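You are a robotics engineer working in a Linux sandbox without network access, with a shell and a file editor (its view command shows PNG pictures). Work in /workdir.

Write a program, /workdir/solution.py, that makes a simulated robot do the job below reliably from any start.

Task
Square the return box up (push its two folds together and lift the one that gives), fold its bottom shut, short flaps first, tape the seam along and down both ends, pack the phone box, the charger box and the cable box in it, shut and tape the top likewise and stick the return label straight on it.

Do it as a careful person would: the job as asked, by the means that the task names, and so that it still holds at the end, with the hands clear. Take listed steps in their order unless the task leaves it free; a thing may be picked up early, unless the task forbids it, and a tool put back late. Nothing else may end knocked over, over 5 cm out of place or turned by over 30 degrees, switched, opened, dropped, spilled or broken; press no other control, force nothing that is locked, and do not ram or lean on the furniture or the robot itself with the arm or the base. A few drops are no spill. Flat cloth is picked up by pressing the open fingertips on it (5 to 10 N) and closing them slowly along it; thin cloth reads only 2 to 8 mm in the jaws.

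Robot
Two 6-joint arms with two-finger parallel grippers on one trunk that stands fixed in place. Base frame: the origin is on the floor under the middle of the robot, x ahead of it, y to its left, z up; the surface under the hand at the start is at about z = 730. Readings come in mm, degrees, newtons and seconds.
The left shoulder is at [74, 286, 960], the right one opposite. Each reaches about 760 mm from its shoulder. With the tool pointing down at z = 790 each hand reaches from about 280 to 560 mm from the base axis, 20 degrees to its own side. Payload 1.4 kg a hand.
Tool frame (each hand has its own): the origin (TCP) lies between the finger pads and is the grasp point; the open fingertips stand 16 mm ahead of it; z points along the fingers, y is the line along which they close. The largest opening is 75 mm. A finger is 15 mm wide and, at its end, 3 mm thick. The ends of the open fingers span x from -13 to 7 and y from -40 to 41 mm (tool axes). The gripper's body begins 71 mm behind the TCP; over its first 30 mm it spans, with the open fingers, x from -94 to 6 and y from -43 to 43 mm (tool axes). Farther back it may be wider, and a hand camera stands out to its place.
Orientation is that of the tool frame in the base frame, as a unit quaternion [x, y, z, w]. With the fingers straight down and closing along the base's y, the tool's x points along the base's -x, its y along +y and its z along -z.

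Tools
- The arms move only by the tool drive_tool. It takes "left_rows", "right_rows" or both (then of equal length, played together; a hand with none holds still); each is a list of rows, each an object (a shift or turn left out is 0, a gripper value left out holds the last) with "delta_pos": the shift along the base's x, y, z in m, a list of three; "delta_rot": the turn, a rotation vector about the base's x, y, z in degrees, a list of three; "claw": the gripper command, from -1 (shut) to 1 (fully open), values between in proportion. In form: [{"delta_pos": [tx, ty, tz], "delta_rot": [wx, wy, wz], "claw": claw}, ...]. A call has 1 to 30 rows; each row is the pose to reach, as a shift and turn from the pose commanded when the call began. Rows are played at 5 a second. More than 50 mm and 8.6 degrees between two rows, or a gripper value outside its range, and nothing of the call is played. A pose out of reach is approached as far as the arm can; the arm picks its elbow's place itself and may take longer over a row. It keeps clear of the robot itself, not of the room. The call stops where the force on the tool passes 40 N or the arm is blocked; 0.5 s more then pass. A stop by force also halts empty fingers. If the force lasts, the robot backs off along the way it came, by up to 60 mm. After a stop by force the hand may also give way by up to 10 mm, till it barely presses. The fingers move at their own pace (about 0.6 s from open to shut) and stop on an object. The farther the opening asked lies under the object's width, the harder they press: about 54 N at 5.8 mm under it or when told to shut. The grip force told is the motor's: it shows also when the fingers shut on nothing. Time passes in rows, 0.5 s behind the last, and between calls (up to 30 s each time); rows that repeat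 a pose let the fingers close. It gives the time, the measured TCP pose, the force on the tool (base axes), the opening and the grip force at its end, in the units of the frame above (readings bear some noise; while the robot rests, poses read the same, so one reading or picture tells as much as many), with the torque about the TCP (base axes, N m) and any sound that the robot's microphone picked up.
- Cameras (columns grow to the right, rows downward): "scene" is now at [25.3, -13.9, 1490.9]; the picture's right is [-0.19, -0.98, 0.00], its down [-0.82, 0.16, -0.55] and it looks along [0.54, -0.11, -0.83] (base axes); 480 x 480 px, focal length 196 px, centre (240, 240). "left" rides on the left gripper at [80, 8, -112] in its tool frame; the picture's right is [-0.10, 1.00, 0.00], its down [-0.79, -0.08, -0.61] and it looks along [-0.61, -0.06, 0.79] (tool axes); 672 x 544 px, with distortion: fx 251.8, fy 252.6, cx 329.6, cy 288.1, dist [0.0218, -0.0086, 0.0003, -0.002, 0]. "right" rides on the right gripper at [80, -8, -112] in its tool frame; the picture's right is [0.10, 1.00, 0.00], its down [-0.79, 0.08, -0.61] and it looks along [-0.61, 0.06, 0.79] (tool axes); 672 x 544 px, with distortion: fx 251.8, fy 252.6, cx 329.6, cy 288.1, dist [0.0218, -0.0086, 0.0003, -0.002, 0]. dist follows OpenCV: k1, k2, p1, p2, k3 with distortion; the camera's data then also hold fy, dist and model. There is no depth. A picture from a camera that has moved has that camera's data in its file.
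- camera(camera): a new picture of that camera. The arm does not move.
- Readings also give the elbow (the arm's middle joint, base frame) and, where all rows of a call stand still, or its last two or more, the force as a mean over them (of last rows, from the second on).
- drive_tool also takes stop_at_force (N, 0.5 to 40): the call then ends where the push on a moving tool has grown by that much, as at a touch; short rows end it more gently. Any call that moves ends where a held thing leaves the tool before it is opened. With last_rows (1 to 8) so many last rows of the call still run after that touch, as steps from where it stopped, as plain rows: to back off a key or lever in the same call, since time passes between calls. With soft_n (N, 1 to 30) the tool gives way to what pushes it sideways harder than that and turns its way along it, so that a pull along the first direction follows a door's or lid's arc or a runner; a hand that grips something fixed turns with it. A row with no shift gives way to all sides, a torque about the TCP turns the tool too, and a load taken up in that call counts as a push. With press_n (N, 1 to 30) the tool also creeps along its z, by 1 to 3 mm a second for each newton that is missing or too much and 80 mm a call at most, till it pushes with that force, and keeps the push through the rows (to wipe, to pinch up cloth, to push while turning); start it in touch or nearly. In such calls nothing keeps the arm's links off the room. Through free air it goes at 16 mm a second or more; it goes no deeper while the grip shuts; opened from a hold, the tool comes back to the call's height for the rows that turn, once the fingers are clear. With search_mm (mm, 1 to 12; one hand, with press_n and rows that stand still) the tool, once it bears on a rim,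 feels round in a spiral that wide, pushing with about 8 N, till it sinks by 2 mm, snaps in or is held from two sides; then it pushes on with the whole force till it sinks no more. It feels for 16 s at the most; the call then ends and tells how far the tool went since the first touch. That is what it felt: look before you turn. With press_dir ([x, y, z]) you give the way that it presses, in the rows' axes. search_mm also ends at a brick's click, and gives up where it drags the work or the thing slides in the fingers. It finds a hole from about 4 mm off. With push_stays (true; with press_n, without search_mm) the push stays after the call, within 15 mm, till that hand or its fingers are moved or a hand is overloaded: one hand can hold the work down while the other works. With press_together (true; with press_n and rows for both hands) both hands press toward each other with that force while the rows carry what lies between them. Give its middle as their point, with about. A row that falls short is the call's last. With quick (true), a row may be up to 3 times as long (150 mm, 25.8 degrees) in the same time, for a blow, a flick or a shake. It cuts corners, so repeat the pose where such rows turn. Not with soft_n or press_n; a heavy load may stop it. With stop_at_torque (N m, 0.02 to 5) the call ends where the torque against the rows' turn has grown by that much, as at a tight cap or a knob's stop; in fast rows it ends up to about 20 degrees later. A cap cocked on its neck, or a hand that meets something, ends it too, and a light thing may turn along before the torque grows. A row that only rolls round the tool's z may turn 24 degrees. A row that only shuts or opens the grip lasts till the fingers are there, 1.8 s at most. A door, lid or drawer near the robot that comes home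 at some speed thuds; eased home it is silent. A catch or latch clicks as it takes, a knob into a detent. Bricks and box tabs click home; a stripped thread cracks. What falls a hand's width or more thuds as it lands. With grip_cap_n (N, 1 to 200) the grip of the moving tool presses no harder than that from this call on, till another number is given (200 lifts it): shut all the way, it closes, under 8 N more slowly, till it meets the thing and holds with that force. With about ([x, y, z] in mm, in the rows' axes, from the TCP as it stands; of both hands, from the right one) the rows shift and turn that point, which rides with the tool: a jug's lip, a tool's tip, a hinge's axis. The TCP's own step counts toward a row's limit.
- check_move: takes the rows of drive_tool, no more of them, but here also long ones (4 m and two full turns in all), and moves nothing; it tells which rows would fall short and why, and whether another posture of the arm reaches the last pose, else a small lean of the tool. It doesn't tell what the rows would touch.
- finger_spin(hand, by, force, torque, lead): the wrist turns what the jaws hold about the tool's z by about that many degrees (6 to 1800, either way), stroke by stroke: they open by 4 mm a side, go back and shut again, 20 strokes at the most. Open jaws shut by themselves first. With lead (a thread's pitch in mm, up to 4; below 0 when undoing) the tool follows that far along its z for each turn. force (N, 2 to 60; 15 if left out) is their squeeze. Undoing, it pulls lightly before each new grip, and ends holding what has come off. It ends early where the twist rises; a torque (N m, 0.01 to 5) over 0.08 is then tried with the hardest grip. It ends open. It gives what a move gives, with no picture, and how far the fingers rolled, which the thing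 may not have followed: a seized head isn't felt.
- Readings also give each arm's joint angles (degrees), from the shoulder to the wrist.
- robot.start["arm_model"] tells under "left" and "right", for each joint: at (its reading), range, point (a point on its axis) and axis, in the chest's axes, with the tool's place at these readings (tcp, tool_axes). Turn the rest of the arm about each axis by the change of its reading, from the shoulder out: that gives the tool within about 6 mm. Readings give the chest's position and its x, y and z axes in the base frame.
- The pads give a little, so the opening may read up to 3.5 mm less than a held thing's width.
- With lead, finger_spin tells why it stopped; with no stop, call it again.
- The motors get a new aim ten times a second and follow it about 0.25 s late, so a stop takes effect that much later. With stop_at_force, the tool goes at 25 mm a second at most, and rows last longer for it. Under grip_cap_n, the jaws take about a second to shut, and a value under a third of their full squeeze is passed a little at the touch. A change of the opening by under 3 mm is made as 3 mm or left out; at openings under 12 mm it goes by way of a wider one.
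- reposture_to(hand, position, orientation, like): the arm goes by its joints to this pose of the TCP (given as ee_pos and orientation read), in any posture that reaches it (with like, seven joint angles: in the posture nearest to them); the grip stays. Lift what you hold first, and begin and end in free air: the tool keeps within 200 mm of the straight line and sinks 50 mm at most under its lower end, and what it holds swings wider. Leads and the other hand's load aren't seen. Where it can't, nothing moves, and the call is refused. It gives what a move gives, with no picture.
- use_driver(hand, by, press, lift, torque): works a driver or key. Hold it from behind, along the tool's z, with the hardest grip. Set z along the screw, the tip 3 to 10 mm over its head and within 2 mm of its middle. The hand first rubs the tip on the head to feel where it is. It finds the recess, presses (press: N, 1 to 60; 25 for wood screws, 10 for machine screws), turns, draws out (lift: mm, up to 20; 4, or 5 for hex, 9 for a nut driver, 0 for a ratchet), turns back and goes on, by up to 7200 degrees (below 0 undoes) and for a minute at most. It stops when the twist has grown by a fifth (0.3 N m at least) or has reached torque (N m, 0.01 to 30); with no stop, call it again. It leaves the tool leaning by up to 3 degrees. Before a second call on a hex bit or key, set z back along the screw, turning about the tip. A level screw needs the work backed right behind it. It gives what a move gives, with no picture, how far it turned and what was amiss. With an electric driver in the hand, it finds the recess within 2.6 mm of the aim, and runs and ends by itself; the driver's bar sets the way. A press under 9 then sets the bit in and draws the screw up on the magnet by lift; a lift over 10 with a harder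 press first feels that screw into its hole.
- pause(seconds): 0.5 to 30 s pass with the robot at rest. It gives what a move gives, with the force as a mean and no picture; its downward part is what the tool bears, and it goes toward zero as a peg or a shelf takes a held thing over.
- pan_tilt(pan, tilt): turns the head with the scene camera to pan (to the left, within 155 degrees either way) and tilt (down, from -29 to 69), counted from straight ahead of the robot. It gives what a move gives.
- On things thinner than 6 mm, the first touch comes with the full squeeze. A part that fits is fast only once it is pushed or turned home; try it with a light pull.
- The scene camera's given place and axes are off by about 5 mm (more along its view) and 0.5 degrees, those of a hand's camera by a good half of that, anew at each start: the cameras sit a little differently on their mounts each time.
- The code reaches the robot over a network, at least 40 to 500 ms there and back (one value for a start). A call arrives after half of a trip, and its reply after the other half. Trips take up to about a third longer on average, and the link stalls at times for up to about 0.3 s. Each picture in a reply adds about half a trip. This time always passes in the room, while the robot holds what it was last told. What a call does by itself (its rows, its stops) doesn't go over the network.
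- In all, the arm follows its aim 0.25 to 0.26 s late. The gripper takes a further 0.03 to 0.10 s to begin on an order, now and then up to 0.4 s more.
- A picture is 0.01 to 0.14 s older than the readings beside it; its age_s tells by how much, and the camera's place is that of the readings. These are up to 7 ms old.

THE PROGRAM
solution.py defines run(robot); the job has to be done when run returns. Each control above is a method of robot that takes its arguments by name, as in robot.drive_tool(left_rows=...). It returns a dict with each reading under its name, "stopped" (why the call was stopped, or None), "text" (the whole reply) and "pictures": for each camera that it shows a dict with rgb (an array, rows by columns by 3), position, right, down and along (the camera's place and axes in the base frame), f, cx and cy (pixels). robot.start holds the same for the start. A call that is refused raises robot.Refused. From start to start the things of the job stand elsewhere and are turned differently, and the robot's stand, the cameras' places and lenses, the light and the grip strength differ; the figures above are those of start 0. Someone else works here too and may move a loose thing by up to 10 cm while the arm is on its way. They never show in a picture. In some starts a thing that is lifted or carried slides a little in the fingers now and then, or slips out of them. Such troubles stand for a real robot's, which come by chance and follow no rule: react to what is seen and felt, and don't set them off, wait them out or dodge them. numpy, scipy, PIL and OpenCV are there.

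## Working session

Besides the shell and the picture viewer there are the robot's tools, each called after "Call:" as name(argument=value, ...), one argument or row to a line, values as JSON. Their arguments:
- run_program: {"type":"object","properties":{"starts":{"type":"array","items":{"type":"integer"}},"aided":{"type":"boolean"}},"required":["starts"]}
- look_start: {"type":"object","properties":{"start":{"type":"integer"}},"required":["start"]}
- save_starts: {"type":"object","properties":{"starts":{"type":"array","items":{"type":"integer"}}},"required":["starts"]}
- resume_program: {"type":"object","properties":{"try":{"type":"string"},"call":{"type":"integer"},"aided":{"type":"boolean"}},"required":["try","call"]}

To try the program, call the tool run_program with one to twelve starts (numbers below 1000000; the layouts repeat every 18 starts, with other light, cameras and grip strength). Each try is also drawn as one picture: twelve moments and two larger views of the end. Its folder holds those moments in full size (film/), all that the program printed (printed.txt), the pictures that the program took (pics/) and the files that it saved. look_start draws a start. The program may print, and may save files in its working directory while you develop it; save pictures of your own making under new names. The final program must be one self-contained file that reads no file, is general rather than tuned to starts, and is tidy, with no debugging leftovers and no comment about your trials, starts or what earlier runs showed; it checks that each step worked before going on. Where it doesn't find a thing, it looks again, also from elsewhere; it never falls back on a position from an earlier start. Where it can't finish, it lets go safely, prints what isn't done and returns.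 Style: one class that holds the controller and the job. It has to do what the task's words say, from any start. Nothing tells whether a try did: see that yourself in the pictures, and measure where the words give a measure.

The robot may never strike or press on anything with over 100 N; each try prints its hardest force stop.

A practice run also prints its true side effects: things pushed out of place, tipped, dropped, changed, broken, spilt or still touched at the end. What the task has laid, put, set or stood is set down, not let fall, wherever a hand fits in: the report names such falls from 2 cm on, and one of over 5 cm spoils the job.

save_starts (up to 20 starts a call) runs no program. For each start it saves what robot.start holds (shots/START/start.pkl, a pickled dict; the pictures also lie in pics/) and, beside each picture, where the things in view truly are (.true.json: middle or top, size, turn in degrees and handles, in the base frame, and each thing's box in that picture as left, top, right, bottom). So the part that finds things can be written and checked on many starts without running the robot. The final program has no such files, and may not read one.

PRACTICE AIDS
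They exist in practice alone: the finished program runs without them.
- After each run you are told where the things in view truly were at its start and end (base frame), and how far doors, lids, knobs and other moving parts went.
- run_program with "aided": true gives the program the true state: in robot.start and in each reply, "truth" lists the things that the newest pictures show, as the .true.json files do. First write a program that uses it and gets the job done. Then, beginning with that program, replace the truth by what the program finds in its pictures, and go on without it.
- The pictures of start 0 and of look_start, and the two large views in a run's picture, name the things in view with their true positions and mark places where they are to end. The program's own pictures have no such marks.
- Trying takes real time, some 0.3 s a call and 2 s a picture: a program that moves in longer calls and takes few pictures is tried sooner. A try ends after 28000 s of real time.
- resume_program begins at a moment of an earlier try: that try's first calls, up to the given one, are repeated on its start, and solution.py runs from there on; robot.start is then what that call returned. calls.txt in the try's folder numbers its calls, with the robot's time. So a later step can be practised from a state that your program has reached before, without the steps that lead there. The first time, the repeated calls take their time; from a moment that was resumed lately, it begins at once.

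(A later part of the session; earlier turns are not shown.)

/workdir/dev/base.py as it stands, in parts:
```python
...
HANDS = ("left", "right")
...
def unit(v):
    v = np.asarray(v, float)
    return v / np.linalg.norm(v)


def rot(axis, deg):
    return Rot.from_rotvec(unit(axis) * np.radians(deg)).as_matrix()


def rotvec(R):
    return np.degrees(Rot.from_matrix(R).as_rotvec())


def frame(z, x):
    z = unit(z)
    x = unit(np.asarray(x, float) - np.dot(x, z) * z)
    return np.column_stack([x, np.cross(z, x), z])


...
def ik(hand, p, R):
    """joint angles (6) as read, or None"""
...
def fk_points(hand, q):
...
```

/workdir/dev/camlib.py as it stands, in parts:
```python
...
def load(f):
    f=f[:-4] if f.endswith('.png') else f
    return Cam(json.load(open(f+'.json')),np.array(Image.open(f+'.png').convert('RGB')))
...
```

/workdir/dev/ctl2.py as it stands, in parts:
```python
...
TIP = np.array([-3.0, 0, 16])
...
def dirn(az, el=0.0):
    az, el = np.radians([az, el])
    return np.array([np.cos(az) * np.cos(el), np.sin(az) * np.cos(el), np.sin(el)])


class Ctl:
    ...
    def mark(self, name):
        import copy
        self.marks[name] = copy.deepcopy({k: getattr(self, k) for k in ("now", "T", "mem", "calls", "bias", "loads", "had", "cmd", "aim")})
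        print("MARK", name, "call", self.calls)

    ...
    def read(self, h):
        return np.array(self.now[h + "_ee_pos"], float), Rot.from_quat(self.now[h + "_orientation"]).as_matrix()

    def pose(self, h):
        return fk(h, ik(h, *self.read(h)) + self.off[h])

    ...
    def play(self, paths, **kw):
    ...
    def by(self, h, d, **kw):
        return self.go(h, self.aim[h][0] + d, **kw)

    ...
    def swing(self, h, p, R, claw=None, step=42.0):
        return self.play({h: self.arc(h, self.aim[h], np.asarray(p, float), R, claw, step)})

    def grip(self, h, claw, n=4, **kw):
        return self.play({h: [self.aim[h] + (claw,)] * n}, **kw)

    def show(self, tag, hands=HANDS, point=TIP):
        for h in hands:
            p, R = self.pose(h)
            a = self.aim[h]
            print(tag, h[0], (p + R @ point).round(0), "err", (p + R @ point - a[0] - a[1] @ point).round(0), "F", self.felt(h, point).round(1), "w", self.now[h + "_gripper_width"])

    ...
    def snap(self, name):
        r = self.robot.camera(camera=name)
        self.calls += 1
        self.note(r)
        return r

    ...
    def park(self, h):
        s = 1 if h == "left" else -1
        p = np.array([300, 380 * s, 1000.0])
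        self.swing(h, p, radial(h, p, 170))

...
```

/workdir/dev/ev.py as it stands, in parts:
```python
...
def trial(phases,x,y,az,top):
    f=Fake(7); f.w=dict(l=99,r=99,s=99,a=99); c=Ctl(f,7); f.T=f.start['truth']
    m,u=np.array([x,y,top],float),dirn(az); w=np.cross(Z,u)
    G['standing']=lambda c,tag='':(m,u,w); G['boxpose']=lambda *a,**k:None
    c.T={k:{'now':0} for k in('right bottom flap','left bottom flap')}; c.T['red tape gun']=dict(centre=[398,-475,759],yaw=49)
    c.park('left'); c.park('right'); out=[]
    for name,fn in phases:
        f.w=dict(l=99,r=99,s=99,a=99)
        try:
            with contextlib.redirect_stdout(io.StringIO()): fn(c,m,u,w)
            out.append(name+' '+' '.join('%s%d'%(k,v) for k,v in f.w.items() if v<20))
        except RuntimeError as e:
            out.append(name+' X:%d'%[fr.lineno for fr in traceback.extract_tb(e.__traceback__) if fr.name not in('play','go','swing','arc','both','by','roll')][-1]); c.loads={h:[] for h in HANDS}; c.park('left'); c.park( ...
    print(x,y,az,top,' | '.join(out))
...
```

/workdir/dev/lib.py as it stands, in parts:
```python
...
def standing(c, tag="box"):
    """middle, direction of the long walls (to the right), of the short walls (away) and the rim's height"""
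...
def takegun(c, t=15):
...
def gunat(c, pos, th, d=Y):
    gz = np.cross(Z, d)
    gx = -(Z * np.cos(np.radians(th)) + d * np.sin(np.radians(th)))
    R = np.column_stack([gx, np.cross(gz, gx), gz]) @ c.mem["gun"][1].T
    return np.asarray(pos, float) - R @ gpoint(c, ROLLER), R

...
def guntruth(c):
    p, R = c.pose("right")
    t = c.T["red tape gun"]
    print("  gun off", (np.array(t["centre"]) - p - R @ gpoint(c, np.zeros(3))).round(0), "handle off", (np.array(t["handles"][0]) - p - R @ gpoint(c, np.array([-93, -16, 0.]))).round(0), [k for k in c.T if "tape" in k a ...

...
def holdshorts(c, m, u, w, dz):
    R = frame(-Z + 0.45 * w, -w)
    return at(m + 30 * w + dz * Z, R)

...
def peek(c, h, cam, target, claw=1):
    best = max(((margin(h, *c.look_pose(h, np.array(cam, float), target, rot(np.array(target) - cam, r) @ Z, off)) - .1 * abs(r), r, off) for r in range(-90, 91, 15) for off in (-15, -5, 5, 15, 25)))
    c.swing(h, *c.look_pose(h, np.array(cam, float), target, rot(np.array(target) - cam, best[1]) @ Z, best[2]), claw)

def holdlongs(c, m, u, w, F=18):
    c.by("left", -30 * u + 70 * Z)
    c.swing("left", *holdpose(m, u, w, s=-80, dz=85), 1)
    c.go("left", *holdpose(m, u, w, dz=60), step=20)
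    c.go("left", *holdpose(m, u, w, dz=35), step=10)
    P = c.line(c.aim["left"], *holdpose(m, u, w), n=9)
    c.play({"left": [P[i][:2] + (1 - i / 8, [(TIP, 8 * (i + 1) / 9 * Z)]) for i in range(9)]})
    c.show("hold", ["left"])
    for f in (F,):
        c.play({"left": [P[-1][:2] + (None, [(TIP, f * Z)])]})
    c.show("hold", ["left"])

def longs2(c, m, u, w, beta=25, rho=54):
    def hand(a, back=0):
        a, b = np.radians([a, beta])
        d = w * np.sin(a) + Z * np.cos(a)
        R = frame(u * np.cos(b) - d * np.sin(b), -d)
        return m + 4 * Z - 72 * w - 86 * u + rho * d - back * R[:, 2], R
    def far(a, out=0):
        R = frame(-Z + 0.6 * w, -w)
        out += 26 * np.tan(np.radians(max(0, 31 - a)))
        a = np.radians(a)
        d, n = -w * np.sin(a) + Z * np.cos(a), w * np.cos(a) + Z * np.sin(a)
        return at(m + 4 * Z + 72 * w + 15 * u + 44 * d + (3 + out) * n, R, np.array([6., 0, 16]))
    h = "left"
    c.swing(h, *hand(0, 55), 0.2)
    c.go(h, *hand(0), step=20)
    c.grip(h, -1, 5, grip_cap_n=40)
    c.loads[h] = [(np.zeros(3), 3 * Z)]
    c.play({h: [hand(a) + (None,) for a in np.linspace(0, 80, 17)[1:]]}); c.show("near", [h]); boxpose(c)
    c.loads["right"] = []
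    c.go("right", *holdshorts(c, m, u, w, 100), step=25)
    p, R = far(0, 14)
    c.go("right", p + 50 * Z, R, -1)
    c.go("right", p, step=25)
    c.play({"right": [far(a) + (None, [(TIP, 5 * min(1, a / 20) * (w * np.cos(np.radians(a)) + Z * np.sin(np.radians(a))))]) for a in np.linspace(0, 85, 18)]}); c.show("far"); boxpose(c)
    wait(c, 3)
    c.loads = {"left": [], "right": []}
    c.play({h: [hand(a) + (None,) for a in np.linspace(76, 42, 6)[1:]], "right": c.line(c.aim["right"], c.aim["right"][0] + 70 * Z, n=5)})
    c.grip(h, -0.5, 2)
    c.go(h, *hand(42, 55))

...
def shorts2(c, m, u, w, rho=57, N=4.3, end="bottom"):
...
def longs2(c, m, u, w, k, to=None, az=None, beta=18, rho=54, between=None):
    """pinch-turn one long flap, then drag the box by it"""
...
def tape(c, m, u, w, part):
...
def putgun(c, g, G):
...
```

```bash
cd /workdir/dev; cat >> lib.py <<'EOF'

def dragbox(c, m, u, to, az):
    h = "left"
    def hand(m, u):
        return m - 72 * np.cross(Z, u) - 45 * u + 58 * Z, frame(-Z + 1.0 * u, -u)
    p, R = hand(m, u)
    c.swing(h, p - 60 * R[:, 2] + 50 * Z, R, 0.2)
    c.go(h, p - 50 * R[:, 2] + 10 * Z)
    c.go(h, p, step=20)
    c.grip(h, -1, 5, grip_cap_n=200); c.show("pinch", [h])
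    m2, u2 = np.r_[to, m[2]], dirn(az)
    c.play({h: [hand(m + (m2 - m) * k, unit(u + (u2 - u) * k)) + (None,) for k in np.linspace(0, 1, 20)]})
    c.grip(h, 0, 3)
    p, R = hand(m2, u2)
    c.go(h, p - 60 * R[:, 2] + 25 * Z)
    c.mem["expect"] = m2; c.mem["expect_u"] = u2
EOF
cat > e41.py <<'EOF'
START, RESUME = 7, ("078_start7", "packed")

def go(c, robot):
    fake = type(robot).__name__ == "Fake"
    if fake: c.mem["expect"], c.mem["expect_u"] = np.array([352, -37, 820.]), dirn(-125)
    m, u, w = standing(c)
    dragbox(c, m, u, (485, -210), -64)
    m, u, w = standing(c)
    c.mark("dragged")
    shorts2(c, m, u, w, end="top")
    c.mark("shorts")
    m, u, w = standing(c)
    def leave():
        c.loads["right"] = []
        c.go("right", *holdshorts(c, m, u, w, 100), step=25)
        c.park("right")
    longs2(c, m, u, w, -1, (487, -210), -64, between=leave)
    m, u, w = standing(c)
    longs2(c, m, u, w, 1, (452, -165), -56)
    m, u, w = standing(c)
    c.mark("creased")
    takegun(c, 12)
    if c.now["right_gripper_width"] < 10 and not fake: return
    c.swing("right", *gunat(c, m + 160 * u + 50 * Z, -20, -u))
    c.go("right", *gunat(c, m + 160 * u - 20 * Z, -20, -u))
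    holdlongs(c, m, u, w, 13)
    m, u, w = standing(c); guntruth(c)
    c.mark("ready")
    tape(c, m, u, w, 0)
    c.mark("half")
    tape(c, m, u, w, 1)
    c.mark("edge")
    tape(c, m, u, w, 2)
    c.mark("cut")
    c.loads["left"] = []
    c.grip("left", None, 4)
    c.by("left", 50 * Z - 20 * u)
    c.go("right", *gunat(c, m + 100 * u + 90 * Z, 0, -u))
    putgun(c, np.array([399, -473, 759.0]), rot(Z, 49))
    c.park("right")
    c.park("left")
    m, u, w = standing(c)
    c.mark("taped")
EOF
./mk e41.py
```

```text
1 go:903 dragbox:887 {'ml': 6}
33 go:913 longs2:758 {'apart': 11}
43 go:915 longs2:758 {'slab': 8}
45 go:915 longs2:764 go:272 {'slab': 13}
46 go:915 longs2:765 {'slab': 13}
47 go:915 longs2:766 go:272 {'slab': 3}
79 go:929 tape:797 roll:624 {'apart': 13}
84 go:929 tape:802 roll:624 {'slab': 3}
85 go:929 tape:804 roll:624 {'slab': 9}
88 go:929 tape:806 roll:624 {'apart': 12}
89 go:929 tape:807 roll:624 {'apart': 11}
calls 100 OK
```

Call:
resume_program(
  try="078_start7",
  call=319,
  aided=true,
)

```text
start 7: the program ran to its end; ended at 556 s after 2 calls; force stops 0; side effects: none; picture: runs/079_start7/film.png
truly, at the start (base frame, mm): return box middle [505.0, -211.0, 732.0], turned -106.0 degrees; phone box middle [645.0, 193.0, 745.0], turned 156.0 degrees; return box inside top [467.0, -199.0, 803.0], turned -106.0 degrees; charger box middle [359.0, 53.0, 747.0], turned -37.0 degrees; cable box middle [525.0, 16.0, 743.0], turned -146.0 degrees; return label middle [647.0, 22.0, 805.0], turned -92.0 degrees; return box front bottom flap middle [427.0, -188.0, 732.0], turned to 0.0 degrees (shut 90.0, open 0.0); return box left bottom flap middle [438.0, -165.0, 738.0], turned to 0.0 degrees (shut 90.0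, open 0.0); return box back bottom flap middle [388.0, -322.0, 741.0], turned to 0.0 degrees (shut 90.0, open 0.0); return box left wall middle [512.0, -187.0, 738.0], turned to 2.0 degrees (shut 90.0, open 0.0); return box back wall middle [466.0, -345.0, 741.0], turned to 178.0 degrees (shut 90.0, open 0.0); return box left top flap middle [587.0, -209.0, 738.0], turned to 0.0 degrees (shut 90.0, open 0.0); return box front top flap middle [583.0, -234.0, 732.0], turned to 0.0 degrees (shut 90.0, open 0.0); return box back top flap middle [544.0, -368.0, 741.0], turned to 0.0 degrees (shut 90.0, open 0.0); label feeder middle [673.0, 21.0, 767.0], turned -92.0 degrees
truly, at the end (base frame, mm): return box middle [414.0, -77.0, 777.0], turned -125.0 degrees; phone box middle [355.0, -37.0, 752.0], turned -126.0 degrees; return box inside top [355.0, -36.0, 738.0], turned -125.0 degrees; charger box middle [393.0, -40.0, 784.0], turned -31.0 degrees; cable box middle [379.0, -43.0, 814.0], turned 133.0 degrees; return label middle [647.0, 22.0, 805.0], turned -92.0 degrees; return box left top flap middle [410.0, 44.0, 855.0], turned to 0.2 degrees (shut 90.0, open 0.0); return box back top flap middle [297.0, 5.0, 859.0], turned to 1.0 degrees (shut 90.0, open 0.0); return box left wall middle [410.0, 44.0, 777.0], turned to 89.9 degrees (shut 90.0, open 0.0); return box front top flap middle [415.0, -77.0, 859.0], turned to -0.9 degrees (shut 90.0, open 0.0); return box back wall middle [296.0, 5.0, 778.0], turned to 90.1 degrees (shut 90.0, open 0.0); return box left bottom flap middle [390.0, 15.0, 736.0], turned to 89.7 degrees (shut 90.0, open 0.0); red tape gun middle [401.0, -473.0, 759.0], turned 48.0 degrees; return box right top flap middle [300.0, -116.0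, 855.0], turned to 0.1 degrees (shut 90.0, open 0.0); return box back bottom flap middle [325.0, -15.0, 732.0], turned to 89.9 degrees (shut 90.0, open 0.0); return box front bottom flap middle [385.0, -56.0, 732.0], turned to 90.0 degrees (shut 90.0, open 0.0)
truly, parts that move: return box front bottom flap turns from 90 (shut) to 0 (open) degrees: 0 at the start, 0 to 90 on the way, 90 at the end; return box left bottom flap turns from 90 (shut) to 0 (open) degrees: 0 at the start, 0 to 89.7 on the way, 89.7 at the end; return box back bottom flap turns from 90 (shut) to 0 (open) degrees: 0 at the start, 0 to 90 on the way, 89.9 at the end; return box left wall turns from 90 (shut) to 0 (open) degrees: 2 at the start, 2 to 89.9 on the way, 89.9 at the end; return box back wall turns from 90 (shut) to 0 (open) degrees: 178 at the start, 90.1 to 178 on the way, 90.1 at the end; return box left top flap turns from 90 (shut) to 0 (open) degrees: 0 at the start, 0 to 0.2 on the way, 0.2 at the end; return box front top flap turns from 90 (shut) to 0 (open) degrees: 0 at the start, -5.3 to 0.8 on the way, -0.9 at the end; return box back top flap turns from 90 (shut) to 0 (open) degrees: 0 at the start, 0 to 1.1 on the way, 1 at the end
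box #320 [355. -36. 777.] u az -125 el 0 v [ 0. -0.  1.] walls 90 90 90 bot lrfb ? 90 90 ? top 0 0 -1 1
left hand out of reach, approached as far as the arm can row 21 (row 21: joint 4, 6 at its end (1 is at the shoulder); short by 18.0 mm and 7.0 degrees)
ERR fell short left at [391.8 116.2 964.4] wanted [345.08  74.62 962.73] [326, 903, 887, 282, 244]
```

```bash
cd /workdir/dev; python3 - <<'EOF'
s=open('lib.py').read()
s=s.replace("return m - 72 * np.cross(Z, u) - 45 * u + 58 * Z, frame(-Z + 1.0 * u, -u)","return m - 80 * np.cross(Z, u) - 45 * u + 58 * Z, frame(-Z + 0.9 * u + 0.2 * np.cross(Z, u), -u)")
open('lib.py','w').write(s)
EOF
sed -i 's/("078_start7", "packed")/("076_start7", "phone box")/; s/^    m, u, w = standing(c)\n    dragbox/X/' e41.py; python3 - <<'EOF'
s=open('/workdir/dev/e41.py').read()
s=s.replace("    m, u, w = standing(c)\n    dragbox","    c.park('left')\n    m, u, w = standing(c)\n    dragbox")
open('/workdir/dev/e41.py','w').write(s)
EOF
./mk e41.py | head -3
```

```text
34 go:914 longs2:758 {'apart': 11}
44 go:916 longs2:758 {'slab': 8}
46 go:916 longs2:764 go:272 {'slab': 13}
```

Call:
resume_program(
  try="076_start7",
  call=279,
  aided=true,
)

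```text
start 7: the program ran to its end; ended at 624 s after 76 calls; force stops 0; side effects: wc carton back top is still touched; wc carton front top is still touched; wc gun is still touched; picture: runs/080_start7/film.png
truly, at the start (base frame, mm): return box middle [505.0, -211.0, 732.0], turned -106.0 degrees; phone box middle [645.0, 193.0, 745.0], turned 156.0 degrees; return box inside top [467.0, -199.0, 803.0], turned -106.0 degrees; charger box middle [359.0, 53.0, 747.0], turned -37.0 degrees; cable box middle [525.0, 16.0, 743.0], turned -146.0 degrees; return label middle [647.0, 22.0, 805.0], turned -92.0 degrees; return box front bottom flap middle [427.0, -188.0, 732.0], turned to 0.0 degrees (shut 90.0, open 0.0); return box left bottom flap middle [438.0, -165.0, 738.0], turned to 0.0 degrees (shut 90.0, open 0.0); return box back bottom flap middle [388.0, -322.0, 741.0], turned to 0.0 degrees (shut 90.0, open 0.0); return box left wall middle [512.0, -187.0, 738.0], turned to 2.0 degrees (shut 90.0, open 0.0); return box back wall middle [466.0, -345.0, 741.0], turned to 178.0 degrees (shut 90.0, open 0.0); return box left top flap middle [587.0, -209.0, 738.0], turned to 0.0 degrees (shut 90.0, open 0.0); return box front top flap middle [583.0, -234.0, 732.0], turned to 0.0 degrees (shut 90.0, open 0.0); return box back top flap middle [544.0, -368.0, 741.0], turned to 0.0 degrees (shut 90.0, open 0.0); label feeder middle [673.0, 21.0, 767.0], turned -92.0 degrees
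truly, at the end (base frame, mm): return box middle [518.0, -131.0, 778.0], turned -56.0 degrees; phone box middle [454.0, -171.0, 752.0], turned -57.0 degrees; return box inside top [458.0, -170.0, 738.0], turned -56.0 degrees; charger box middle [360.0, 295.0, 747.0], turned 80.0 degrees; return label middle [647.0, 22.0, 805.0], turned -92.0 degrees; return box left top flap middle [424.0, -119.0, 820.0], turned to 88.7 degrees (shut 90.0, open 0.0); return box front top flap middle [489.0, -150.0, 833.0], turned to 74.7 degrees (shut 90.0, open 0.0); red tape gun middle [582.0, -378.0, 900.0], turned 127.0 degrees; return box back top flap middle [427.0, -191.0, 832.0], turned to 75.8 degrees (shut 90.0, open 0.0); return box left wall middle [404.0, -90.0, 777.0], turned to 89.8 degrees (shut 90.0, open 0.0); return box left bottom flap middle [424.0, -119.0, 736.0], turned to 89.7 degrees (shut 90.0, open 0.0); return box back wall middle [398.0, -210.0, 777.0], turned to 90.2 degrees (shut 90.0, open 0.0); return box right top flap middle [492.0, -221.0, 820.0], turned to 88.7 degrees (shut 90.0, open 0.0); return box front bottom flap middle [488.0, -150.0, 732.0], turned to 89.9 degrees (shut 90.0, open 0.0); return box back bottom flap middle [428.0, -190.0, 732.0], turned to 89.9 degrees (shut 90.0, open 0.0); return box right bottom flap middle [492.0, -221.0, 736.0], turned to 89.7 degrees (shut 90.0, open 0.0)
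truly, parts that move: return box front bottom flap turns from 90 (shut) to 0 (open) degrees: 0 at the start, 0 to 90 on the way, 89.9 at the end; return box left bottom flap turns from 90 (shut) to 0 (open) degrees: 0 at the start, 0 to 89.7 on the way, 89.7 at the end; return box back bottom flap turns from 90 (shut) to 0 (open) degrees: 0 at the start, 0 to 89.9 on the way, 89.9 at the end; return box left wall turns from 90 (shut) to 0 (open) degrees: 2 at the start, 2 to 89.9 on the way, 89.8 at the end; return box back wall turns from 90 (shut) to 0 (open) degrees: 178 at the start, 90.1 to 178 on the way, 90.2 at the end; return box left top flap turns from 90 (shut) to 0 (open) degrees: 0 at the start, 0 to 118.2 on the way, 88.7 at the end; return box front top flap turns from 90 (shut) to 0 (open) degrees: 0 at the start, -0.4 to 81.2 on the way, 74.7 at the end; return box back top flap turns from 90 (shut) to 0 (open) degrees: 0 at the start, -9.9 to 81.3 on the way, 75.8 at the end
1. -0. -6.] F [ 1.8 -3.1  2. ] w 0.0
 #295 [ 480. -210.  778.] u az -62 el 0 v [-0. -0.  1.] walls 90 90 90 bot lrfb 90 90 ? 90 top 0 57 1 0
a105 l [ 401. -214.  870.] err [0. 1. 2.] F [-0.1  1.   0.7] w 2.4
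a105 r [ 459. -273.  811.] err [ 4. -7.  2.] F [-0.5 -0.2  5.1] w 0.0
 #297 [ 480. -210.  778.] u az -62 el 0 v [-0. -0.  1.] walls 90 90 90 bot lrfb ? 90 90 90 top 0 105 1 0
box #302 [ 480. -210.  778.] u az -62 el 0 v [-0. -0.  1.] walls 90 90 90 bot lrfb 90 90 90 90 top 0 55 1 0
MARK one call 302
a25 l [ 402. -167.  878.] err [ 1. -0.  5.] F [-2.6  5.4  3. ] w 0.0
a25 r [ 440. -289.  863.] err [-0.  2.  1.] F [ 1.3 -2.2  0.4] w 2.7
 #307 [ 482. -210.  778.] u az -63 el 0 v [-0. -0.  1.] walls 90 90 90 bot lrfb 90 90 90 90 top 19 55 1 -1
a50 l [ 412. -188.  863.] err [ 1. -3.  4.] F [-1.7  3.   3.8] w 0.0
a50 r [ 440. -289.  863.] err [-0.  2.  1.] F [ 0.9 -1.6  0.5] w 2.7
 #309 [ 482. -210.  778.] u az -63 el 0 v [-0.  0.  1.] walls 90 90 90 bot lrfb 90 90 90 90 top 48 55 1 -1
a100 l [ 415. -195.  806.] err [-4.  5. -8.] F [-0.7  1.3  4.2] w 0.0
a100 r [ 441. -291.  864.] err [ 0. -0.  1.] F [-0.1  0.2  0.5] w 2.7
 #311 [ 482. -210.  778.] u az -63 el -0 v [-0. -0.  1.] walls 90 90 90 bot lrfb 90 90 90 90 top 113 55 1 -1
box #315 [ 481. -208.  778.] u az -63 el 0 v [-0.  0.  1.] walls 90 90 90 bot lrfb 90 90 90 90 top 118 55 1 -1
held r [ 505. -197.  811.] err [-3. -3. -6.] F [ 0.3 -0.1  5.2] w 74.7
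held #319 [ 477. -204.  777.] u az -66 el -0 v [0. 0. 1.] walls 90 90 90 bot lrfb 90 90 90 90 top 104 106 0 -1
MARK shorts call 319
box #320 [ 477. -204.  777.] u az -66 el -0 v [0. 0. 1.] walls 90 90 90 bot lrfb 90 90 90 90 top 104 106 0 -1
turned l [ 428. -145.  838.] err [-0.  1.  3.] F [-0.3  0.8  1.7] w 2.4
 #325 [ 478. -204.  777.] u az -67 el 0 v [0. 0. 1.] walls 90 90 90 bot lrfb 90 90 90 90 top 105 106 0 75
box #332 [ 484. -213.  778.] u az -65 el 0 v [-0.  0.  1.] walls 90 90 90 bot lrfb 90 90 90 90 top 86 86 0 40
turned l [ 474. -137.  837.] err [1. 1. 2.] F [ 0.7 -0.4  2.7] w 2.7
 #337 [ 482. -213.  778.] u az -66 el 0 v [-0.    0.01  1.  ] walls 90 90 ? bot lrfb 90 90 90 90 top 89 89 75 40
box #343 [ 454. -166.  778.] u az -56 el 0 v [-0. -0.  1.] walls 90 90 ? bot lrfb 90 90 90 90 top 86 86 41 40
MARK creased call 343
hold l [ 426. -123.  843.] err [ 2. -3. 10.] F [-1.3  2.  10.5] w 36.9
ERR STOPPED stopped in row 1 (left hand): the arm was blocked (hand on something outside); the commanded pose is now the measured one [326, 923, 650, 240]
```

```bash
cd /workdir/dev; python3 - <<'EOF'
s=open('lib.py').read()
s=s.replace("""    for f in (F,):
        c.play({"left": [P[-1][:2] + (None, [(TIP, f * Z)])]})
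    c.show("hold", ["left"])""","""    for f in (F - 1, F, F):
        p, R = P[-1][:2]
        q, Q = c.pose("left")
        dz = max(0, (q + Q @ TIP - p - R @ TIP)[2] - 1)
        c.play({"left": [(p + dz * Z, R, None, [(TIP, f * Z)])] * 2})
        c.show("hold %.0f" % dz, ["left"]); print("  wrist", (ik("left", *c.read("left")) - ik("left", *c.cmd["left"])).round(1))""")
open('lib.py','w').write(s)
s=open('e41.py').read()
i,j=s.index("    c.park('left')"),s.index("    takegun")
s=s[:i]+"    m, u, w = standing(c)\n"+s[j:]
s=s.replace('("076_start7", "phone box")','("080_start7", "creased")').replace("np.array([352, -37, 820.]), dirn(-125)","np.array([454, -166, 820.]), dirn(-56)")
open('e42.py','w').write(s)
EOF
./mk e42.py | tail -1
```

```text
calls 55 OK
```

Call:
resume_program(
  try="080_start7",
  call=343,
  aided=true,
)

```text
start 7: the program ran to its end; ended at 625 s after 13 calls; force stops 0; side effects: wc carton back top is still touched; wc carton front top is still touched; wc gun is still touched; picture: runs/081_start7/film.png
truly, at the start (base frame, mm): return box middle [505.0, -211.0, 732.0], turned -106.0 degrees; phone box middle [645.0, 193.0, 745.0], turned 156.0 degrees; return box inside top [467.0, -199.0, 803.0], turned -106.0 degrees; charger box middle [359.0, 53.0, 747.0], turned -37.0 degrees; cable box middle [525.0, 16.0, 743.0], turned -146.0 degrees; return label middle [647.0, 22.0, 805.0], turned -92.0 degrees; return box front bottom flap middle [427.0, -188.0, 732.0], turned to 0.0 degrees (shut 90.0, open 0.0); return box left bottom flap middle [438.0, -165.0, 738.0], turned to 0.0 degrees (shut 90.0, open 0.0); return box back bottom flap middle [388.0, -322.0, 741.0], turned to 0.0 degrees (shut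 90.0, open 0.0); return box left wall middle [512.0, -187.0, 738.0], turned to 2.0 degrees (shut 90.0, open 0.0); return box back wall middle [466.0, -345.0, 741.0], turned to 178.0 degrees (shut 90.0, open 0.0); return box left top flap middle [587.0, -209.0, 738.0], turned to 0.0 degrees (shut 90.0, open 0.0); return box front top flap middle [583.0, -234.0, 732.0], turned to 0.0 degrees (shut 90.0, open 0.0); return box back top flap middle [544.0, -368.0, 741.0], turned to 0.0 degrees (shut 90.0, open 0.0); label feeder middle [673.0, 21.0, 767.0], turned -92.0 degrees
truly, at the end (base frame, mm): return box middle [516.0, -128.0, 778.0], turned -56.0 degrees; phone box middle [452.0, -169.0, 752.0], turned -57.0 degrees; return box inside top [456.0, -168.0, 738.0], turned -56.0 degrees; charger box middle [360.0, 295.0, 747.0], turned 80.0 degrees; return label middle [647.0, 22.0, 805.0], turned -92.0 degrees; return box left top flap middle [422.0, -118.0, 820.0], turned to 88.3 degrees (shut 90.0, open 0.0); return box front top flap middle [488.0, -147.0, 836.0], turned to 68.3 degrees (shut 90.0, open 0.0); red tape gun middle [585.0, -379.0, 900.0], turned 120.0 degrees; return box back top flap middle [425.0, -190.0, 835.0], turned to 70.9 degrees (shut 90.0, open 0.0); return box left wall middle [402.0, -88.0, 777.0], turned to 89.8 degrees (shut 90.0, open 0.0); return box right top flap middle [490.0, -219.0, 820.0], turned to 88.4 degrees (shut 90.0, open 0.0); return box left bottom flap middle [422.0, -117.0, 736.0], turned to 89.7 degrees (shut 90.0, open 0.0); return box back wall middle [397.0, -208.0, 777.0], turned to 90.2 degrees (shut 90.0, open 0.0); return box front bottom flap middle [486.0, -148.0, 732.0], turned to 89.9 degrees (shut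 90.0, open 0.0); return box back bottom flap middle [426.0, -188.0, 732.0], turned to 89.9 degrees (shut 90.0, open 0.0); return box right bottom flap middle [490.0, -219.0, 736.0], turned to 89.7 degrees (shut 90.0, open 0.0)
truly, parts that move: return box front bottom flap turns from 90 (shut) to 0 (open) degrees: 0 at the start, 0 to 90 on the way, 89.9 at the end; return box left bottom flap turns from 90 (shut) to 0 (open) degrees: 0 at the start, 0 to 89.7 on the way, 89.7 at the end; return box back bottom flap turns from 90 (shut) to 0 (open) degrees: 0 at the start, 0 to 89.9 on the way, 89.9 at the end; return box left wall turns from 90 (shut) to 0 (open) degrees: 2 at the start, 2 to 89.9 on the way, 89.8 at the end; return box back wall turns from 90 (shut) to 0 (open) degrees: 178 at the start, 90.1 to 178 on the way, 90.2 at the end; return box left top flap turns from 90 (shut) to 0 (open) degrees: 0 at the start, 0 to 118.2 on the way, 88.3 at the end; return box front top flap turns from 90 (shut) to 0 (open) degrees: 0 at the start, -0.4 to 80.5 on the way, 68.3 at the end; return box back top flap turns from 90 (shut) to 0 (open) degrees: 0 at the start, -9.9 to 81.4 on the way, 70.9 at the end
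box #344 [ 454. -166.  778.] u az -56 el 0 v [-0. -0.  1.] walls 90 90 ? bot lrfb 90 90 90 90 top 86 86 41 40
hold l [ 426. -123.  843.] err [ 3. -3. 10.] F [-1.2  2.3 10.6] w 37.5
ERR STOPPED stopped in row 2 (left hand): the arm was blocked (hand on something outside); the commanded pose is now the measured one [326, 910, 653, 240]
```

```bash
cd /workdir/dev; cat > lg2.py <<'EOF'
import pickle,sys
from base import *
L=pickle.load(open('/workdir/runs/%s_start7/log.pkl'%sys.argv[1],'rb'))
h=sys.argv[2]
for q,r in L[int(sys.argv[3]):int(sys.argv[4]) if len(sys.argv)>4 else None]:
    p,R=np.array(r[h+'_ee_pos']),Rot.from_quat(r[h+'_orientation']).as_matrix()
    pc,Rc=fk_points(h,q[h])[4:]
    print(r['time'],(ik(h,p,R)-q[h]).round(1),'dp',(p-pc).round(0),'|%.0f|'%np.linalg.norm(p-pc),'ang %.1f'%np.linalg.norm(rotvec(R@Rc.T)),r[h+'_contact_force'],r['stopped'])
EOF
python3 lg2.py 081 left -4; python3 lg2.py 080 left -3; echo; python3 lg2.py 067 left 0 | sed -n 1,12p
```

```text
618.8 [ 0.1 -0.5  0.6  0.4  0.6  0.1] dp [-2.  3.  0.] |4| ang 0.7 [-0.1, 0.7, -0.1] None
620.2 [-0.  -0.8 -0.8  0.6  0.3 -0. ] dp [ 3. -2. 11.] |12| ang 1.1 [-0.5, 0.4, 3.0] None
622.8 [ 0.2 -3.8 -2.8 -6.   0.4  0.3] dp [ 31. -37.  61.] |78| ang 12.6 [-1.1, 1.8, 8.4] None
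624.4 [  0.2  -5.   -3.2 -14.2   0.1   0.2] dp [ 55. -65.  89.] |123| ang 22.4 [0.1, 0.3, 2.6] stopped in row 2 (left hand): the arm was blocked (hand on something outside); the commanded pose is now the measured one
619.6 [ 0.1 -0.9 -0.5  0.3  0.6  0.1] dp [ 3. -2. 11.] |12| ang 1.3 [-0.4, 0.0, 2.0] None
622.2 [ 0.2 -3.7 -2.7 -6.1  0.   0.2] dp [ 31. -37.  61.] |78| ang 12.6 [0.1, 0.2, 9.2] None
623.9 [  0.2  -5.7  -3.4 -15.   -0.5   0.2] dp [ 59. -71.  96.] |133| ang 24.1 [-1.0, 0.2, 2.9] stopped in row 1 (left hand): the arm was blocked (hand on something outside); the commanded pose is now the measured one

273.4 [ 0.3  0.4  0.7 -1.   0.6 -0.2] dp [-1.  1. -4.] |4| ang 0.4 [0.3, -0.3, -1.5] None
275.8 [ 0.4 -0.4  0.4 -0.2  1.2  0.1] dp [-1.  0.  1.] |1| ang 0.9 [-4.0, 5.2, -2.8] None
277.0 [ 0.1 -0.1 -0.3  1.   1.1  0.1] dp [0. 3. 0.] |3| ang 1.2 [-3.8, 4.2, -1.4] None
278.4 [ 0.2 -0.4 -1.1  0.   1.   0.3] dp [ 3. -3. 10.] |11| ang 1.6 [1.1, -1.0, 1.8] None
280.9 [ 0.4 -3.9 -2.6 -6.7  0.4  0.4] dp [ 26. -34.  63.] |76| ang 13.1 [1.6, -0.5, 8.8] None
281.9 [  0.5  -4.8  -3.8 -10.5   0.1   0.4] dp [ 42. -55.  81.] |107| ang 19.1 [-0.6, 2.4, 13.0] None
283.4 [  0.4  -4.8  -3.8 -10.5   0.1   0.3] dp [ 42. -54.  81.] |106| ang 19.1 [-1.1, -0.7, 12.6] None
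285.2 [  0.4  -4.8  -3.8 -10.6   0.1   0.3] dp [ 42. -54.  81.] |106| ang 19.1 [0.7, 0.2, 13.6] None
287.2 [  0.4  -4.8  -3.7 -10.6   0.1   0.3] dp [ 42. -54.  81.] |106| ang 19.1 [-0.6, 0.6, 14.3] None
288.6 [  0.4  -4.8  -3.7 -10.6   0.1   0.5] dp [ 42. -54.  81.] |106| ang 19.1 [-1.1, 0.9, 14.4] None
290.0 [  0.4  -4.8  -3.7 -10.6   0.1   0.5] dp [ 42. -54.  81.] |106| ang 19.1 [0.4, 0.1, 12.7] None
291.8 [  0.4  -4.8  -3.8 -10.6   0.2   0.5] dp [ 42. -54.  81.] |106| ang 19.1 [-0.4, -0.5, 13.0] None
```

```bash
cd /workdir/dev; cat > lg3.py <<'EOF'
import pickle,sys,glob
from base import *
rows=[]
for f in sorted(glob.glob('/workdir/runs/*/log.pkl')):
    try: L=pickle.load(open(f,'rb')); L[0][0]['left']
    except Exception: continue
    for (q0,r0),(q,r) in zip(L,L[1:]):
        for h in HANDS:
            if q[h] is None or q0[h] is None: continue
            step=np.abs(q[h]-q0[h]).max()
            if step<1e-6: continue
            b=bool(r['stopped']) and 'blocked' in r['stopped'] and h in r['stopped']
            rr=r0 if b else r
            if r['stopped'] and not b: continue
            p,R=np.array(rr[h+'_ee_pos']),Rot.from_quat(rr[h+'_orientation']).as_matrix()
            pc,Rc=fk_points(h,q[h])[4:]
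            qq=ik(h,p,R)
            if qq is None: continue
            e=qq-q[h]
            mv=np.linalg.norm(np.array(r[h+'_ee_pos'])-r0[h+'_ee_pos'])
            cs=np.linalg.norm(pc-fk_points(h,q0[h])[4])
            if b or np.abs(e[3:]).max()>9 : rows.append((b,f[14:17],h[0],e.round(1),'|dp| %.0f ang %.1f cmdstep %.0f moved %.0f dt %.1f cmdz %.0f'%(np.linalg.norm(p-pc),np.linalg.norm(rotvec(R@Rc.T)),cs,mv,r['time']-r0['time'],pc[2]), (r['stopped'] or '')[:18]))
for x in rows:
    if x[0]: print(*x)
ok=[x for x in rows if not x[0]]; ok.sort(key=lambda x:-np.abs(x[3][3:]).max())
for x in ok[:22]: print(*x)
EOF
python3 lg3.py
```

```text
True 059 l [  0.3 -10.  -10.7 -10.1  -0.4   0.2] |dp| 200 ang 30.9 cmdstep 185 moved 31 dt 3.0 cmdz 794 stopped in row 8 (
True 060 l [  0.3  -7.4  -6.5 -12.6   0.5  -0. ] |dp| 155 ang 26.5 cmdstep 60 moved 27 dt 1.9 cmdz 794 stopped in row 3 (
True 061 l [ 0.4 -7.9 -9.5 -5.4  0.1  0.3] |dp| 159 ang 22.7 cmdstep 144 moved 26 dt 3.1 cmdz 820 stopped in row 9 (
True 062 l [ -0.3  -6.3  -4.9 -13.6   2.5  -1. ] |dp| 140 ang 24.9 cmdstep 34 moved 11 dt 1.5 cmdz 804 stopped in row 1 (
True 064 l [  0.2  -6.3  -4.6 -14.7  -0.3   0.5] |dp| 142 ang 25.6 cmdstep 34 moved 25 dt 1.7 cmdz 804 stopped in row 1 (
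True 065 l [  0.3  -5.   -4.6 -11.3   0.1   0.3] |dp| 121 ang 21.0 cmdstep 39 moved 21 dt 1.5 cmdz 823 stopped in row 1 (
True 066 l [  0.3  -5.3  -4.4 -12.8  -0.2   0.6] |dp| 126 ang 22.4 cmdstep 17 moved 26 dt 1.5 cmdz 815 stopped in row 1 (
True 080 l [  0.2  -5.7  -4.1 -10.1  -0.3   0.2] |dp| 118 ang 19.8 cmdstep 41 moved 16 dt 1.7 cmdz 765 stopped in row 1 (
True 081 l [  0.2  -4.5  -3.1 -10.8   0.2   0.3] |dp| 104 ang 18.4 cmdstep 27 moved 19 dt 1.6 cmdz 779 stopped in row 2 (
False 041 r [ -0.1  29.4   7.3 -37.8   0.5   0.2] |dp| 111 ang 1.1 cmdstep 30 moved 26 dt 2.0 cmdz 989 
False 041 r [ -0.1  26.   10.8 -37.    0.2   0.2] |dp| 115 ang 0.4 cmdstep 26 moved 22 dt 1.8 cmdz 1015 
False 041 r [ -0.1  29.1   7.7 -36.8  -0.    0.1] |dp| 115 ang 0.2 cmdstep 21 moved 23 dt 1.7 cmdz 1000 
False 041 r [ -0.   21.7  14.2 -36.3   0.2   0.5] |dp| 116 ang 0.4 cmdstep 27 moved 26 dt 1.3 cmdz 1042 
False 041 r [ -0.2  18.   16.7 -35.5  -0.2   0.8] |dp| 112 ang 0.6 cmdstep 17 moved 20 dt 1.8 cmdz 1057 
False 041 r [ -0.1  26.2   7.3 -34.2   0.2  -0. ] |dp| 110 ang 0.7 cmdstep 123 moved 118 dt 1.8 cmdz 998 
False 041 r [ -0.2  12.9  20.2 -33.7  -0.2   0.3] |dp| 112 ang 0.5 cmdstep 27 moved 28 dt 1.8 cmdz 1075 
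False 041 r [ -0.3   8.3  23.4 -31.8  -0.4   0.5] |dp| 116 ang 0.6 cmdstep 94 moved 94 dt 2.8 cmdz 1089 
False 041 r [ -0.2   7.3  22.5 -30.2  -0.4   0.2] |dp| 113 ang 0.6 cmdstep 84 moved 84 dt 2.9 cmdz 1093 
False 029 r [  3.3 -27.    0.1  28.2   2.1   2.9] |dp| 82 ang 0.4 cmdstep 40 moved 0 dt 1.0 cmdz 773 
False 024 r [ 14.5 -10.6  -4.1  24.6   5.8  12.6] |dp| 85 ang 3.8 cmdstep 40 moved 18 dt 1.1 cmdz 810 
False 011 r [-6.9 -1.3  1.7  9.1 22.3 -7.1] |dp| 118 ang 25.0 cmdstep 40 moved 25 dt 2.1 cmdz 856 
False 029 r [  3.7 -15.   -5.3  22.1   1.3   3.8] |dp| 83 ang 0.3 cmdstep 66 moved 67 dt 2.2 cmdz 830 
False 015 r [-9.2 -3.8 -2.9 -8.7 19.6 -5.1] |dp| 143 ang 30.1 cmdstep 47 moved 77 dt 2.2 cmdz 866 
False 024 r [11.9 -4.8 -6.1 19.5  4.2 10.4] |dp| 65 ang 3.7 cmdstep 47 moved 47 dt 1.2 cmdz 837 
False 024 r [12.  -1.9 -8.1 19.3  3.9 10.7] |dp| 65 ang 4.0 cmdstep 327 moved 325 dt 3.0 cmdz 883 
False 011 r [-6.2 -1.7  1.1  5.9 19.2 -5.8] |dp| 97 ang 20.8 cmdstep 42 moved 18 dt 2.4 cmdz 862 
False 029 r [  0.  -14.1  -4.1  18.5  -0.1   0.2] |dp| 48 ang 0.4 cmdstep 47 moved 0 dt 1.0 cmdz 801 
False 012 l [-6.6 -0.2 -0.1  1.4 18.2 -5.1] |dp| 87 ang 19.3 cmdstep 20 moved 1 dt 1.9 cmdz 790 
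False 024 r [13.3 -5.8 -4.8 17.5  2.6 10.7] |dp| 83 ang 4.1 cmdstep 57 moved 56 dt 1.9 cmdz 864 
False 029 r [  3.3 -10.4  -6.5  17.4   0.5   3. ] |dp| 82 ang 0.5 cmdstep 55 moved 54 dt 2.1 cmdz 878 
False 015 r [-7.5 -2.1 -1.2 -0.3 17.1 -5.6] |dp| 97 ang 20.4 cmdstep 45 moved 33 dt 2.1 cmdz 877 
```

```bash
cd /workdir/dev; python3 - <<'EOF'
s=open('lib.py').read()
i,j=s.index("    c.play({\"left\": [P[i][:2] + (1 - i / 8"),s.index("def longs2(c, m, u, w, beta=25")
s=s[:i]+'''    c.play({"left": [P[i][:2] + (1 - .85 * i / 8, [(TIP, 8 * (i + 1) / 9 * Z)]) for i in range(9)] + [P[-1][:2] + (k, [(TIP, f * Z)]) for k, f in ((.05, 9), (-.05, 10), (-.15, F))]})
    c.show("hold", ["left"]); print("  dp", np.linalg.norm(c.read("left")[0] - c.cmd["left"][0]))

'''+s[j:]
open('lib.py','w').write(s)
EOF
sed -i 's/holdlongs(c, m, u, w, 13)/holdlongs(c, m, u, w, 10.3)/' e42.py; ./mk e42.py | tail -1
```

```text
calls 52 OK
```

Call:
resume_program(
  try="080_start7",
  call=343,
  aided=true,
)

```text
start 7: the program ran to its end; ended at 703 s after 61 calls; force stops 0; side effects: none; picture: runs/082_start7/film.png
truly, at the start (base frame, mm): return box middle [505.0, -211.0, 732.0], turned -106.0 degrees; phone box middle [645.0, 193.0, 745.0], turned 156.0 degrees; return box inside top [467.0, -199.0, 803.0], turned -106.0 degrees; charger box middle [359.0, 53.0, 747.0], turned -37.0 degrees; cable box middle [525.0, 16.0, 743.0], turned -146.0 degrees; return label middle [647.0, 22.0, 805.0], turned -92.0 degrees; return box front bottom flap middle [427.0, -188.0, 732.0], turned to 0.0 degrees (shut 90.0, open 0.0); return box left bottom flap middle [438.0, -165.0, 738.0], turned to 0.0 degrees (shut 90.0, open 0.0); return box back bottom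 flap middle [388.0, -322.0, 741.0], turned to 0.0 degrees (shut 90.0, open 0.0); return box left wall middle [512.0, -187.0, 738.0], turned to 2.0 degrees (shut 90.0, open 0.0); return box back wall middle [466.0, -345.0, 741.0], turned to 178.0 degrees (shut 90.0, open 0.0); return box left top flap middle [587.0, -209.0, 738.0], turned to 0.0 degrees (shut 90.0, open 0.0); return box front top flap middle [583.0, -234.0, 732.0], turned to 0.0 degrees (shut 90.0, open 0.0); return box back top flap middle [544.0, -368.0, 741.0], turned to 0.0 degrees (shut 90.0, open 0.0); label feeder middle [673.0, 21.0, 767.0], turned -92.0 degrees
truly, at the end (base frame, mm): return box middle [514.0, -126.0, 777.0], turned -56.0 degrees; charger box middle [360.0, 295.0, 747.0], turned 80.0 degrees; cable box middle [503.0, 304.0, 743.0], turned 89.0 degrees; return label middle [647.0, 22.0, 805.0], turned -92.0 degrees; red tape gun middle [398.0, -474.0, 759.0], turned 48.0 degrees; return box back top flap middle [424.0, -186.0, 823.0], turned to 90.1 degrees (shut 90.0, open 0.0); return box back wall middle [394.0, -206.0, 777.0], turned to 90.2 degrees (shut 90.0, open 0.0); return box right top flap middle [488.0, -217.0, 819.0], turned to 89.8 degrees (shut 90.0, open 0.0); return box right wall middle [508.0, -246.0, 777.0], turned to 89.8 degrees (shut 90.0, open 0.0); return box left top flap middle [420.0, -115.0, 819.0], turned to 89.8 degrees (shut 90.0, open 0.0); return box front top flap middle [484.0, -146.0, 823.0], turned to 90.2 degrees (shut 90.0, open 0.0); return box back bottom flap middle [424.0, -186.0, 732.0], turned to 90.0 degrees (shut 90.0, open 0.0); return box left wall middle [400.0, -85.0, 777.0], turned to 89.8 degrees (shut 90.0, open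 0.0); return box left bottom flap middle [420.0, -115.0, 735.0], turned to 89.7 degrees (shut 90.0, open 0.0); return box front bottom flap middle [484.0, -146.0, 732.0], turned to 90.0 degrees (shut 90.0, open 0.0)
truly, parts that move: return box front bottom flap turns from 90 (shut) to 0 (open) degrees: 0 at the start, 0 to 90 on the way, 90 at the end; return box left bottom flap turns from 90 (shut) to 0 (open) degrees: 0 at the start, 0 to 89.7 on the way, 89.7 at the end; return box back bottom flap turns from 90 (shut) to 0 (open) degrees: 0 at the start, 0 to 90 on the way, 90 at the end; return box left wall turns from 90 (shut) to 0 (open) degrees: 2 at the start, 2 to 89.9 on the way, 89.8 at the end; return box back wall turns from 90 (shut) to 0 (open) degrees: 178 at the start, 90.1 to 178 on the way, 90.2 at the end; return box left top flap turns from 90 (shut) to 0 (open) degrees: 0 at the start, 0 to 90 on the way, 89.8 at the end; return box front top flap turns from 90 (shut) to 0 (open) degrees: 0 at the start, 0 to 90.2 on the way, 90.2 at the end; return box back top flap turns from 90 (shut) to 0 (open) degrees: 0 at the start, 0 to 90.3 on the way, 90.1 at the end
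box #344 [ 454. -166.  778.] u az -56 el 0 v [-0. -0.  1.] walls 90 90 90 bot lrfb 90 90 90 90 top 86 86 41 40
hold l [ 425. -122.  834.] err [ 2. -1.  1.] F [ 0.4 -0.1  9.9] w 32.1
  dp 88.95494797142811
box #356 [ 455. -166.  777.] u az -56 el 0 v [-0.  0.  1.] walls 90 90 90 bot lrfb 90 ? 90 90 top 90 90 90 90
  gun off [-5. -1. -3.] handle off [-5. -2. -3.] []
MARK ready call 356
touch a -115 z -54 side -2 th -20 F [-0.3  1.3  0.9] w 21.9
heard rip
press a -111 z -54 side -1 th -20 F [-4.6  1.2  0.9] w 21.9
heard rip, snap, rip
up a -110 z -23 side -4 th -20 F [-4.4 -0.3  0.2] w 21.9
heard rip
up a -68 z 18 side 2 th -27 F [-0.7  0.2 -2.6] w 21.9
 #362 [ 454. -166.  777.] u az -56 el -0 v [0. 0. 1.] walls 90 90 90 bot lrfb 90 ? 90 90 top 90 90 90 90
corner a -87 z 21 side -4 th -20 F [-0.2  1.4  0.3] w 21.9
heard rip
down a -82 z 12 side -3 th -14 F [-0.2  5.1 -0.3] w 21.9
heard rip
heard rip
top a -9 z 12 side -2 th -4 F [-0.5  6.4 -0.1] w 21.9
 #368 [ 454. -166.  777.] u az -56 el -0 v [ 0. -0.  1.] walls 90 90 90 bot lrfb 90 ? 90 90 top 90 90 90 90
MARK half call 368
hold2 l [ 479. -104.  834.] err [ 4. -0.  9.] F [-0.2  1.6  9.6] w 0.0
 #375 [ 454. -166.  777.] u az -56 el -0 v [0. 0. 1.] walls 90 90 90 bot lrfb 90 ? 90 90 top 90 90 90 90
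heard rip, rip
heard rip, rip
top a 83 z 14 side 2 th 35 F [0.2 5.1 0.6] w 21.9
 #378 [ 454. -166.  777.] u az -56 el -0 v [0. 0. 1.] walls 90 90 90 bot lrfb 90 ? 90 90 top 90 90 90 90
MARK edge call 378
edge a 103 z 8 side 1 th 36 F [-0.4 -0.2 -1.2] w 21.9
round a 113 z 8 side -3 th 37 F [-0.2 -0.6 -0.7] w 21.9
round a 105 z -3 side -4 th 43 F [2.4 0.7 0.2] w 21.9
heard rip
wall a 102 z -13 side 2 th 47 F [ 5.4 -0.7 -0.1] w 21.9
 #384 [ 454. -166.  777.] u az -56 el -0 v [ 0. -0.  1.] walls 90 90 90 bot lrfb 90 ? 90 90 top 90 90 90 90
heard rip
wall a 103 z -34 side 1 th 51 F [ 4.9 -1.2 -0.8] w 21.9
heard rip, snap, rip
wall a 103 z -54 side -0 th 51 F [ 5.3 -0.2 -0.7] w 21.9
 #387 [ 454. -166.  777.] u az -56 el -0 v [ 0. -0.  1.] walls 90 90 90 bot lrfb 90 ? 90 90 top 90 90 90 90
cut a 103 z -54 side -1 th 45 F [6.  1.1 0.3] w 21.9
heard snap
cut a 103 z -54 side -1 th 40 F [6.4 1.9 1.6] w 21.9
 #392 [ 454. -166.  777.] u az -56 el -0 v [ 0. -0.  1.] walls 90 90 90 bot lrfb 90 ? 90 90 top 90 90 90 90
MARK cut call 392
box #404 [ 454. -166.  777.] u az -56 el -0 v [ 0. -0.  1.] walls 90 90 90 bot lrfb 90 ? 90 90 top 90 90 90 90
MARK taped call 404
```

View /workdir/runs/082_start7/film.png

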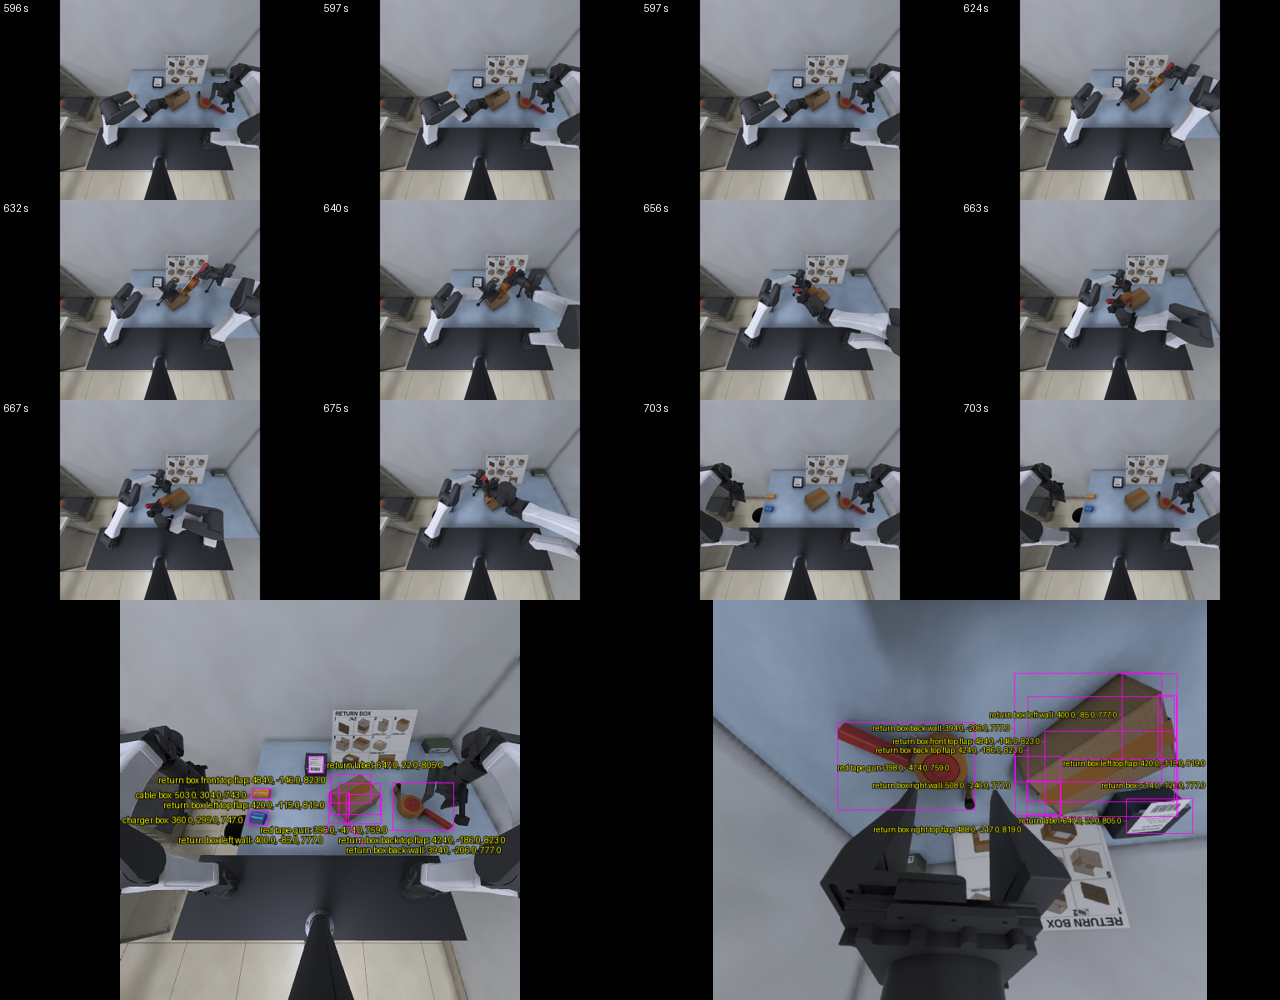

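```bash
cd /workdir/dev; cat > e43.py <<'EOF'
START, RESUME = 7, ("082_start7", "taped")

def go(c, robot):
    fake = type(robot).__name__ == "Fake"
    if fake: c.mem["expect"], c.mem["expect_u"] = np.array([454, -166, 820.]), dirn(-56)
    m, u, w = standing(c)
    peek(c, "left", m - 240 * u + 90 * Z, m - 95 * u - 40 * Z); c.snap("left")
    peek(c, "right", m + 200 * u - 70 * w + 110 * Z, m + 95 * u - 40 * Z); c.snap("right")
    c.park("right")
    L = np.array(c.T["return label"]["centre"])
    peek(c, "left", L + [-190, 60, 100], L); c.snap("left")
    peek(c, "left", L + [-120, 170, 60], L + [-40, 0, 0]); c.snap("left")
EOF
./mk e43.py
```

```text
calls 5 OK
```

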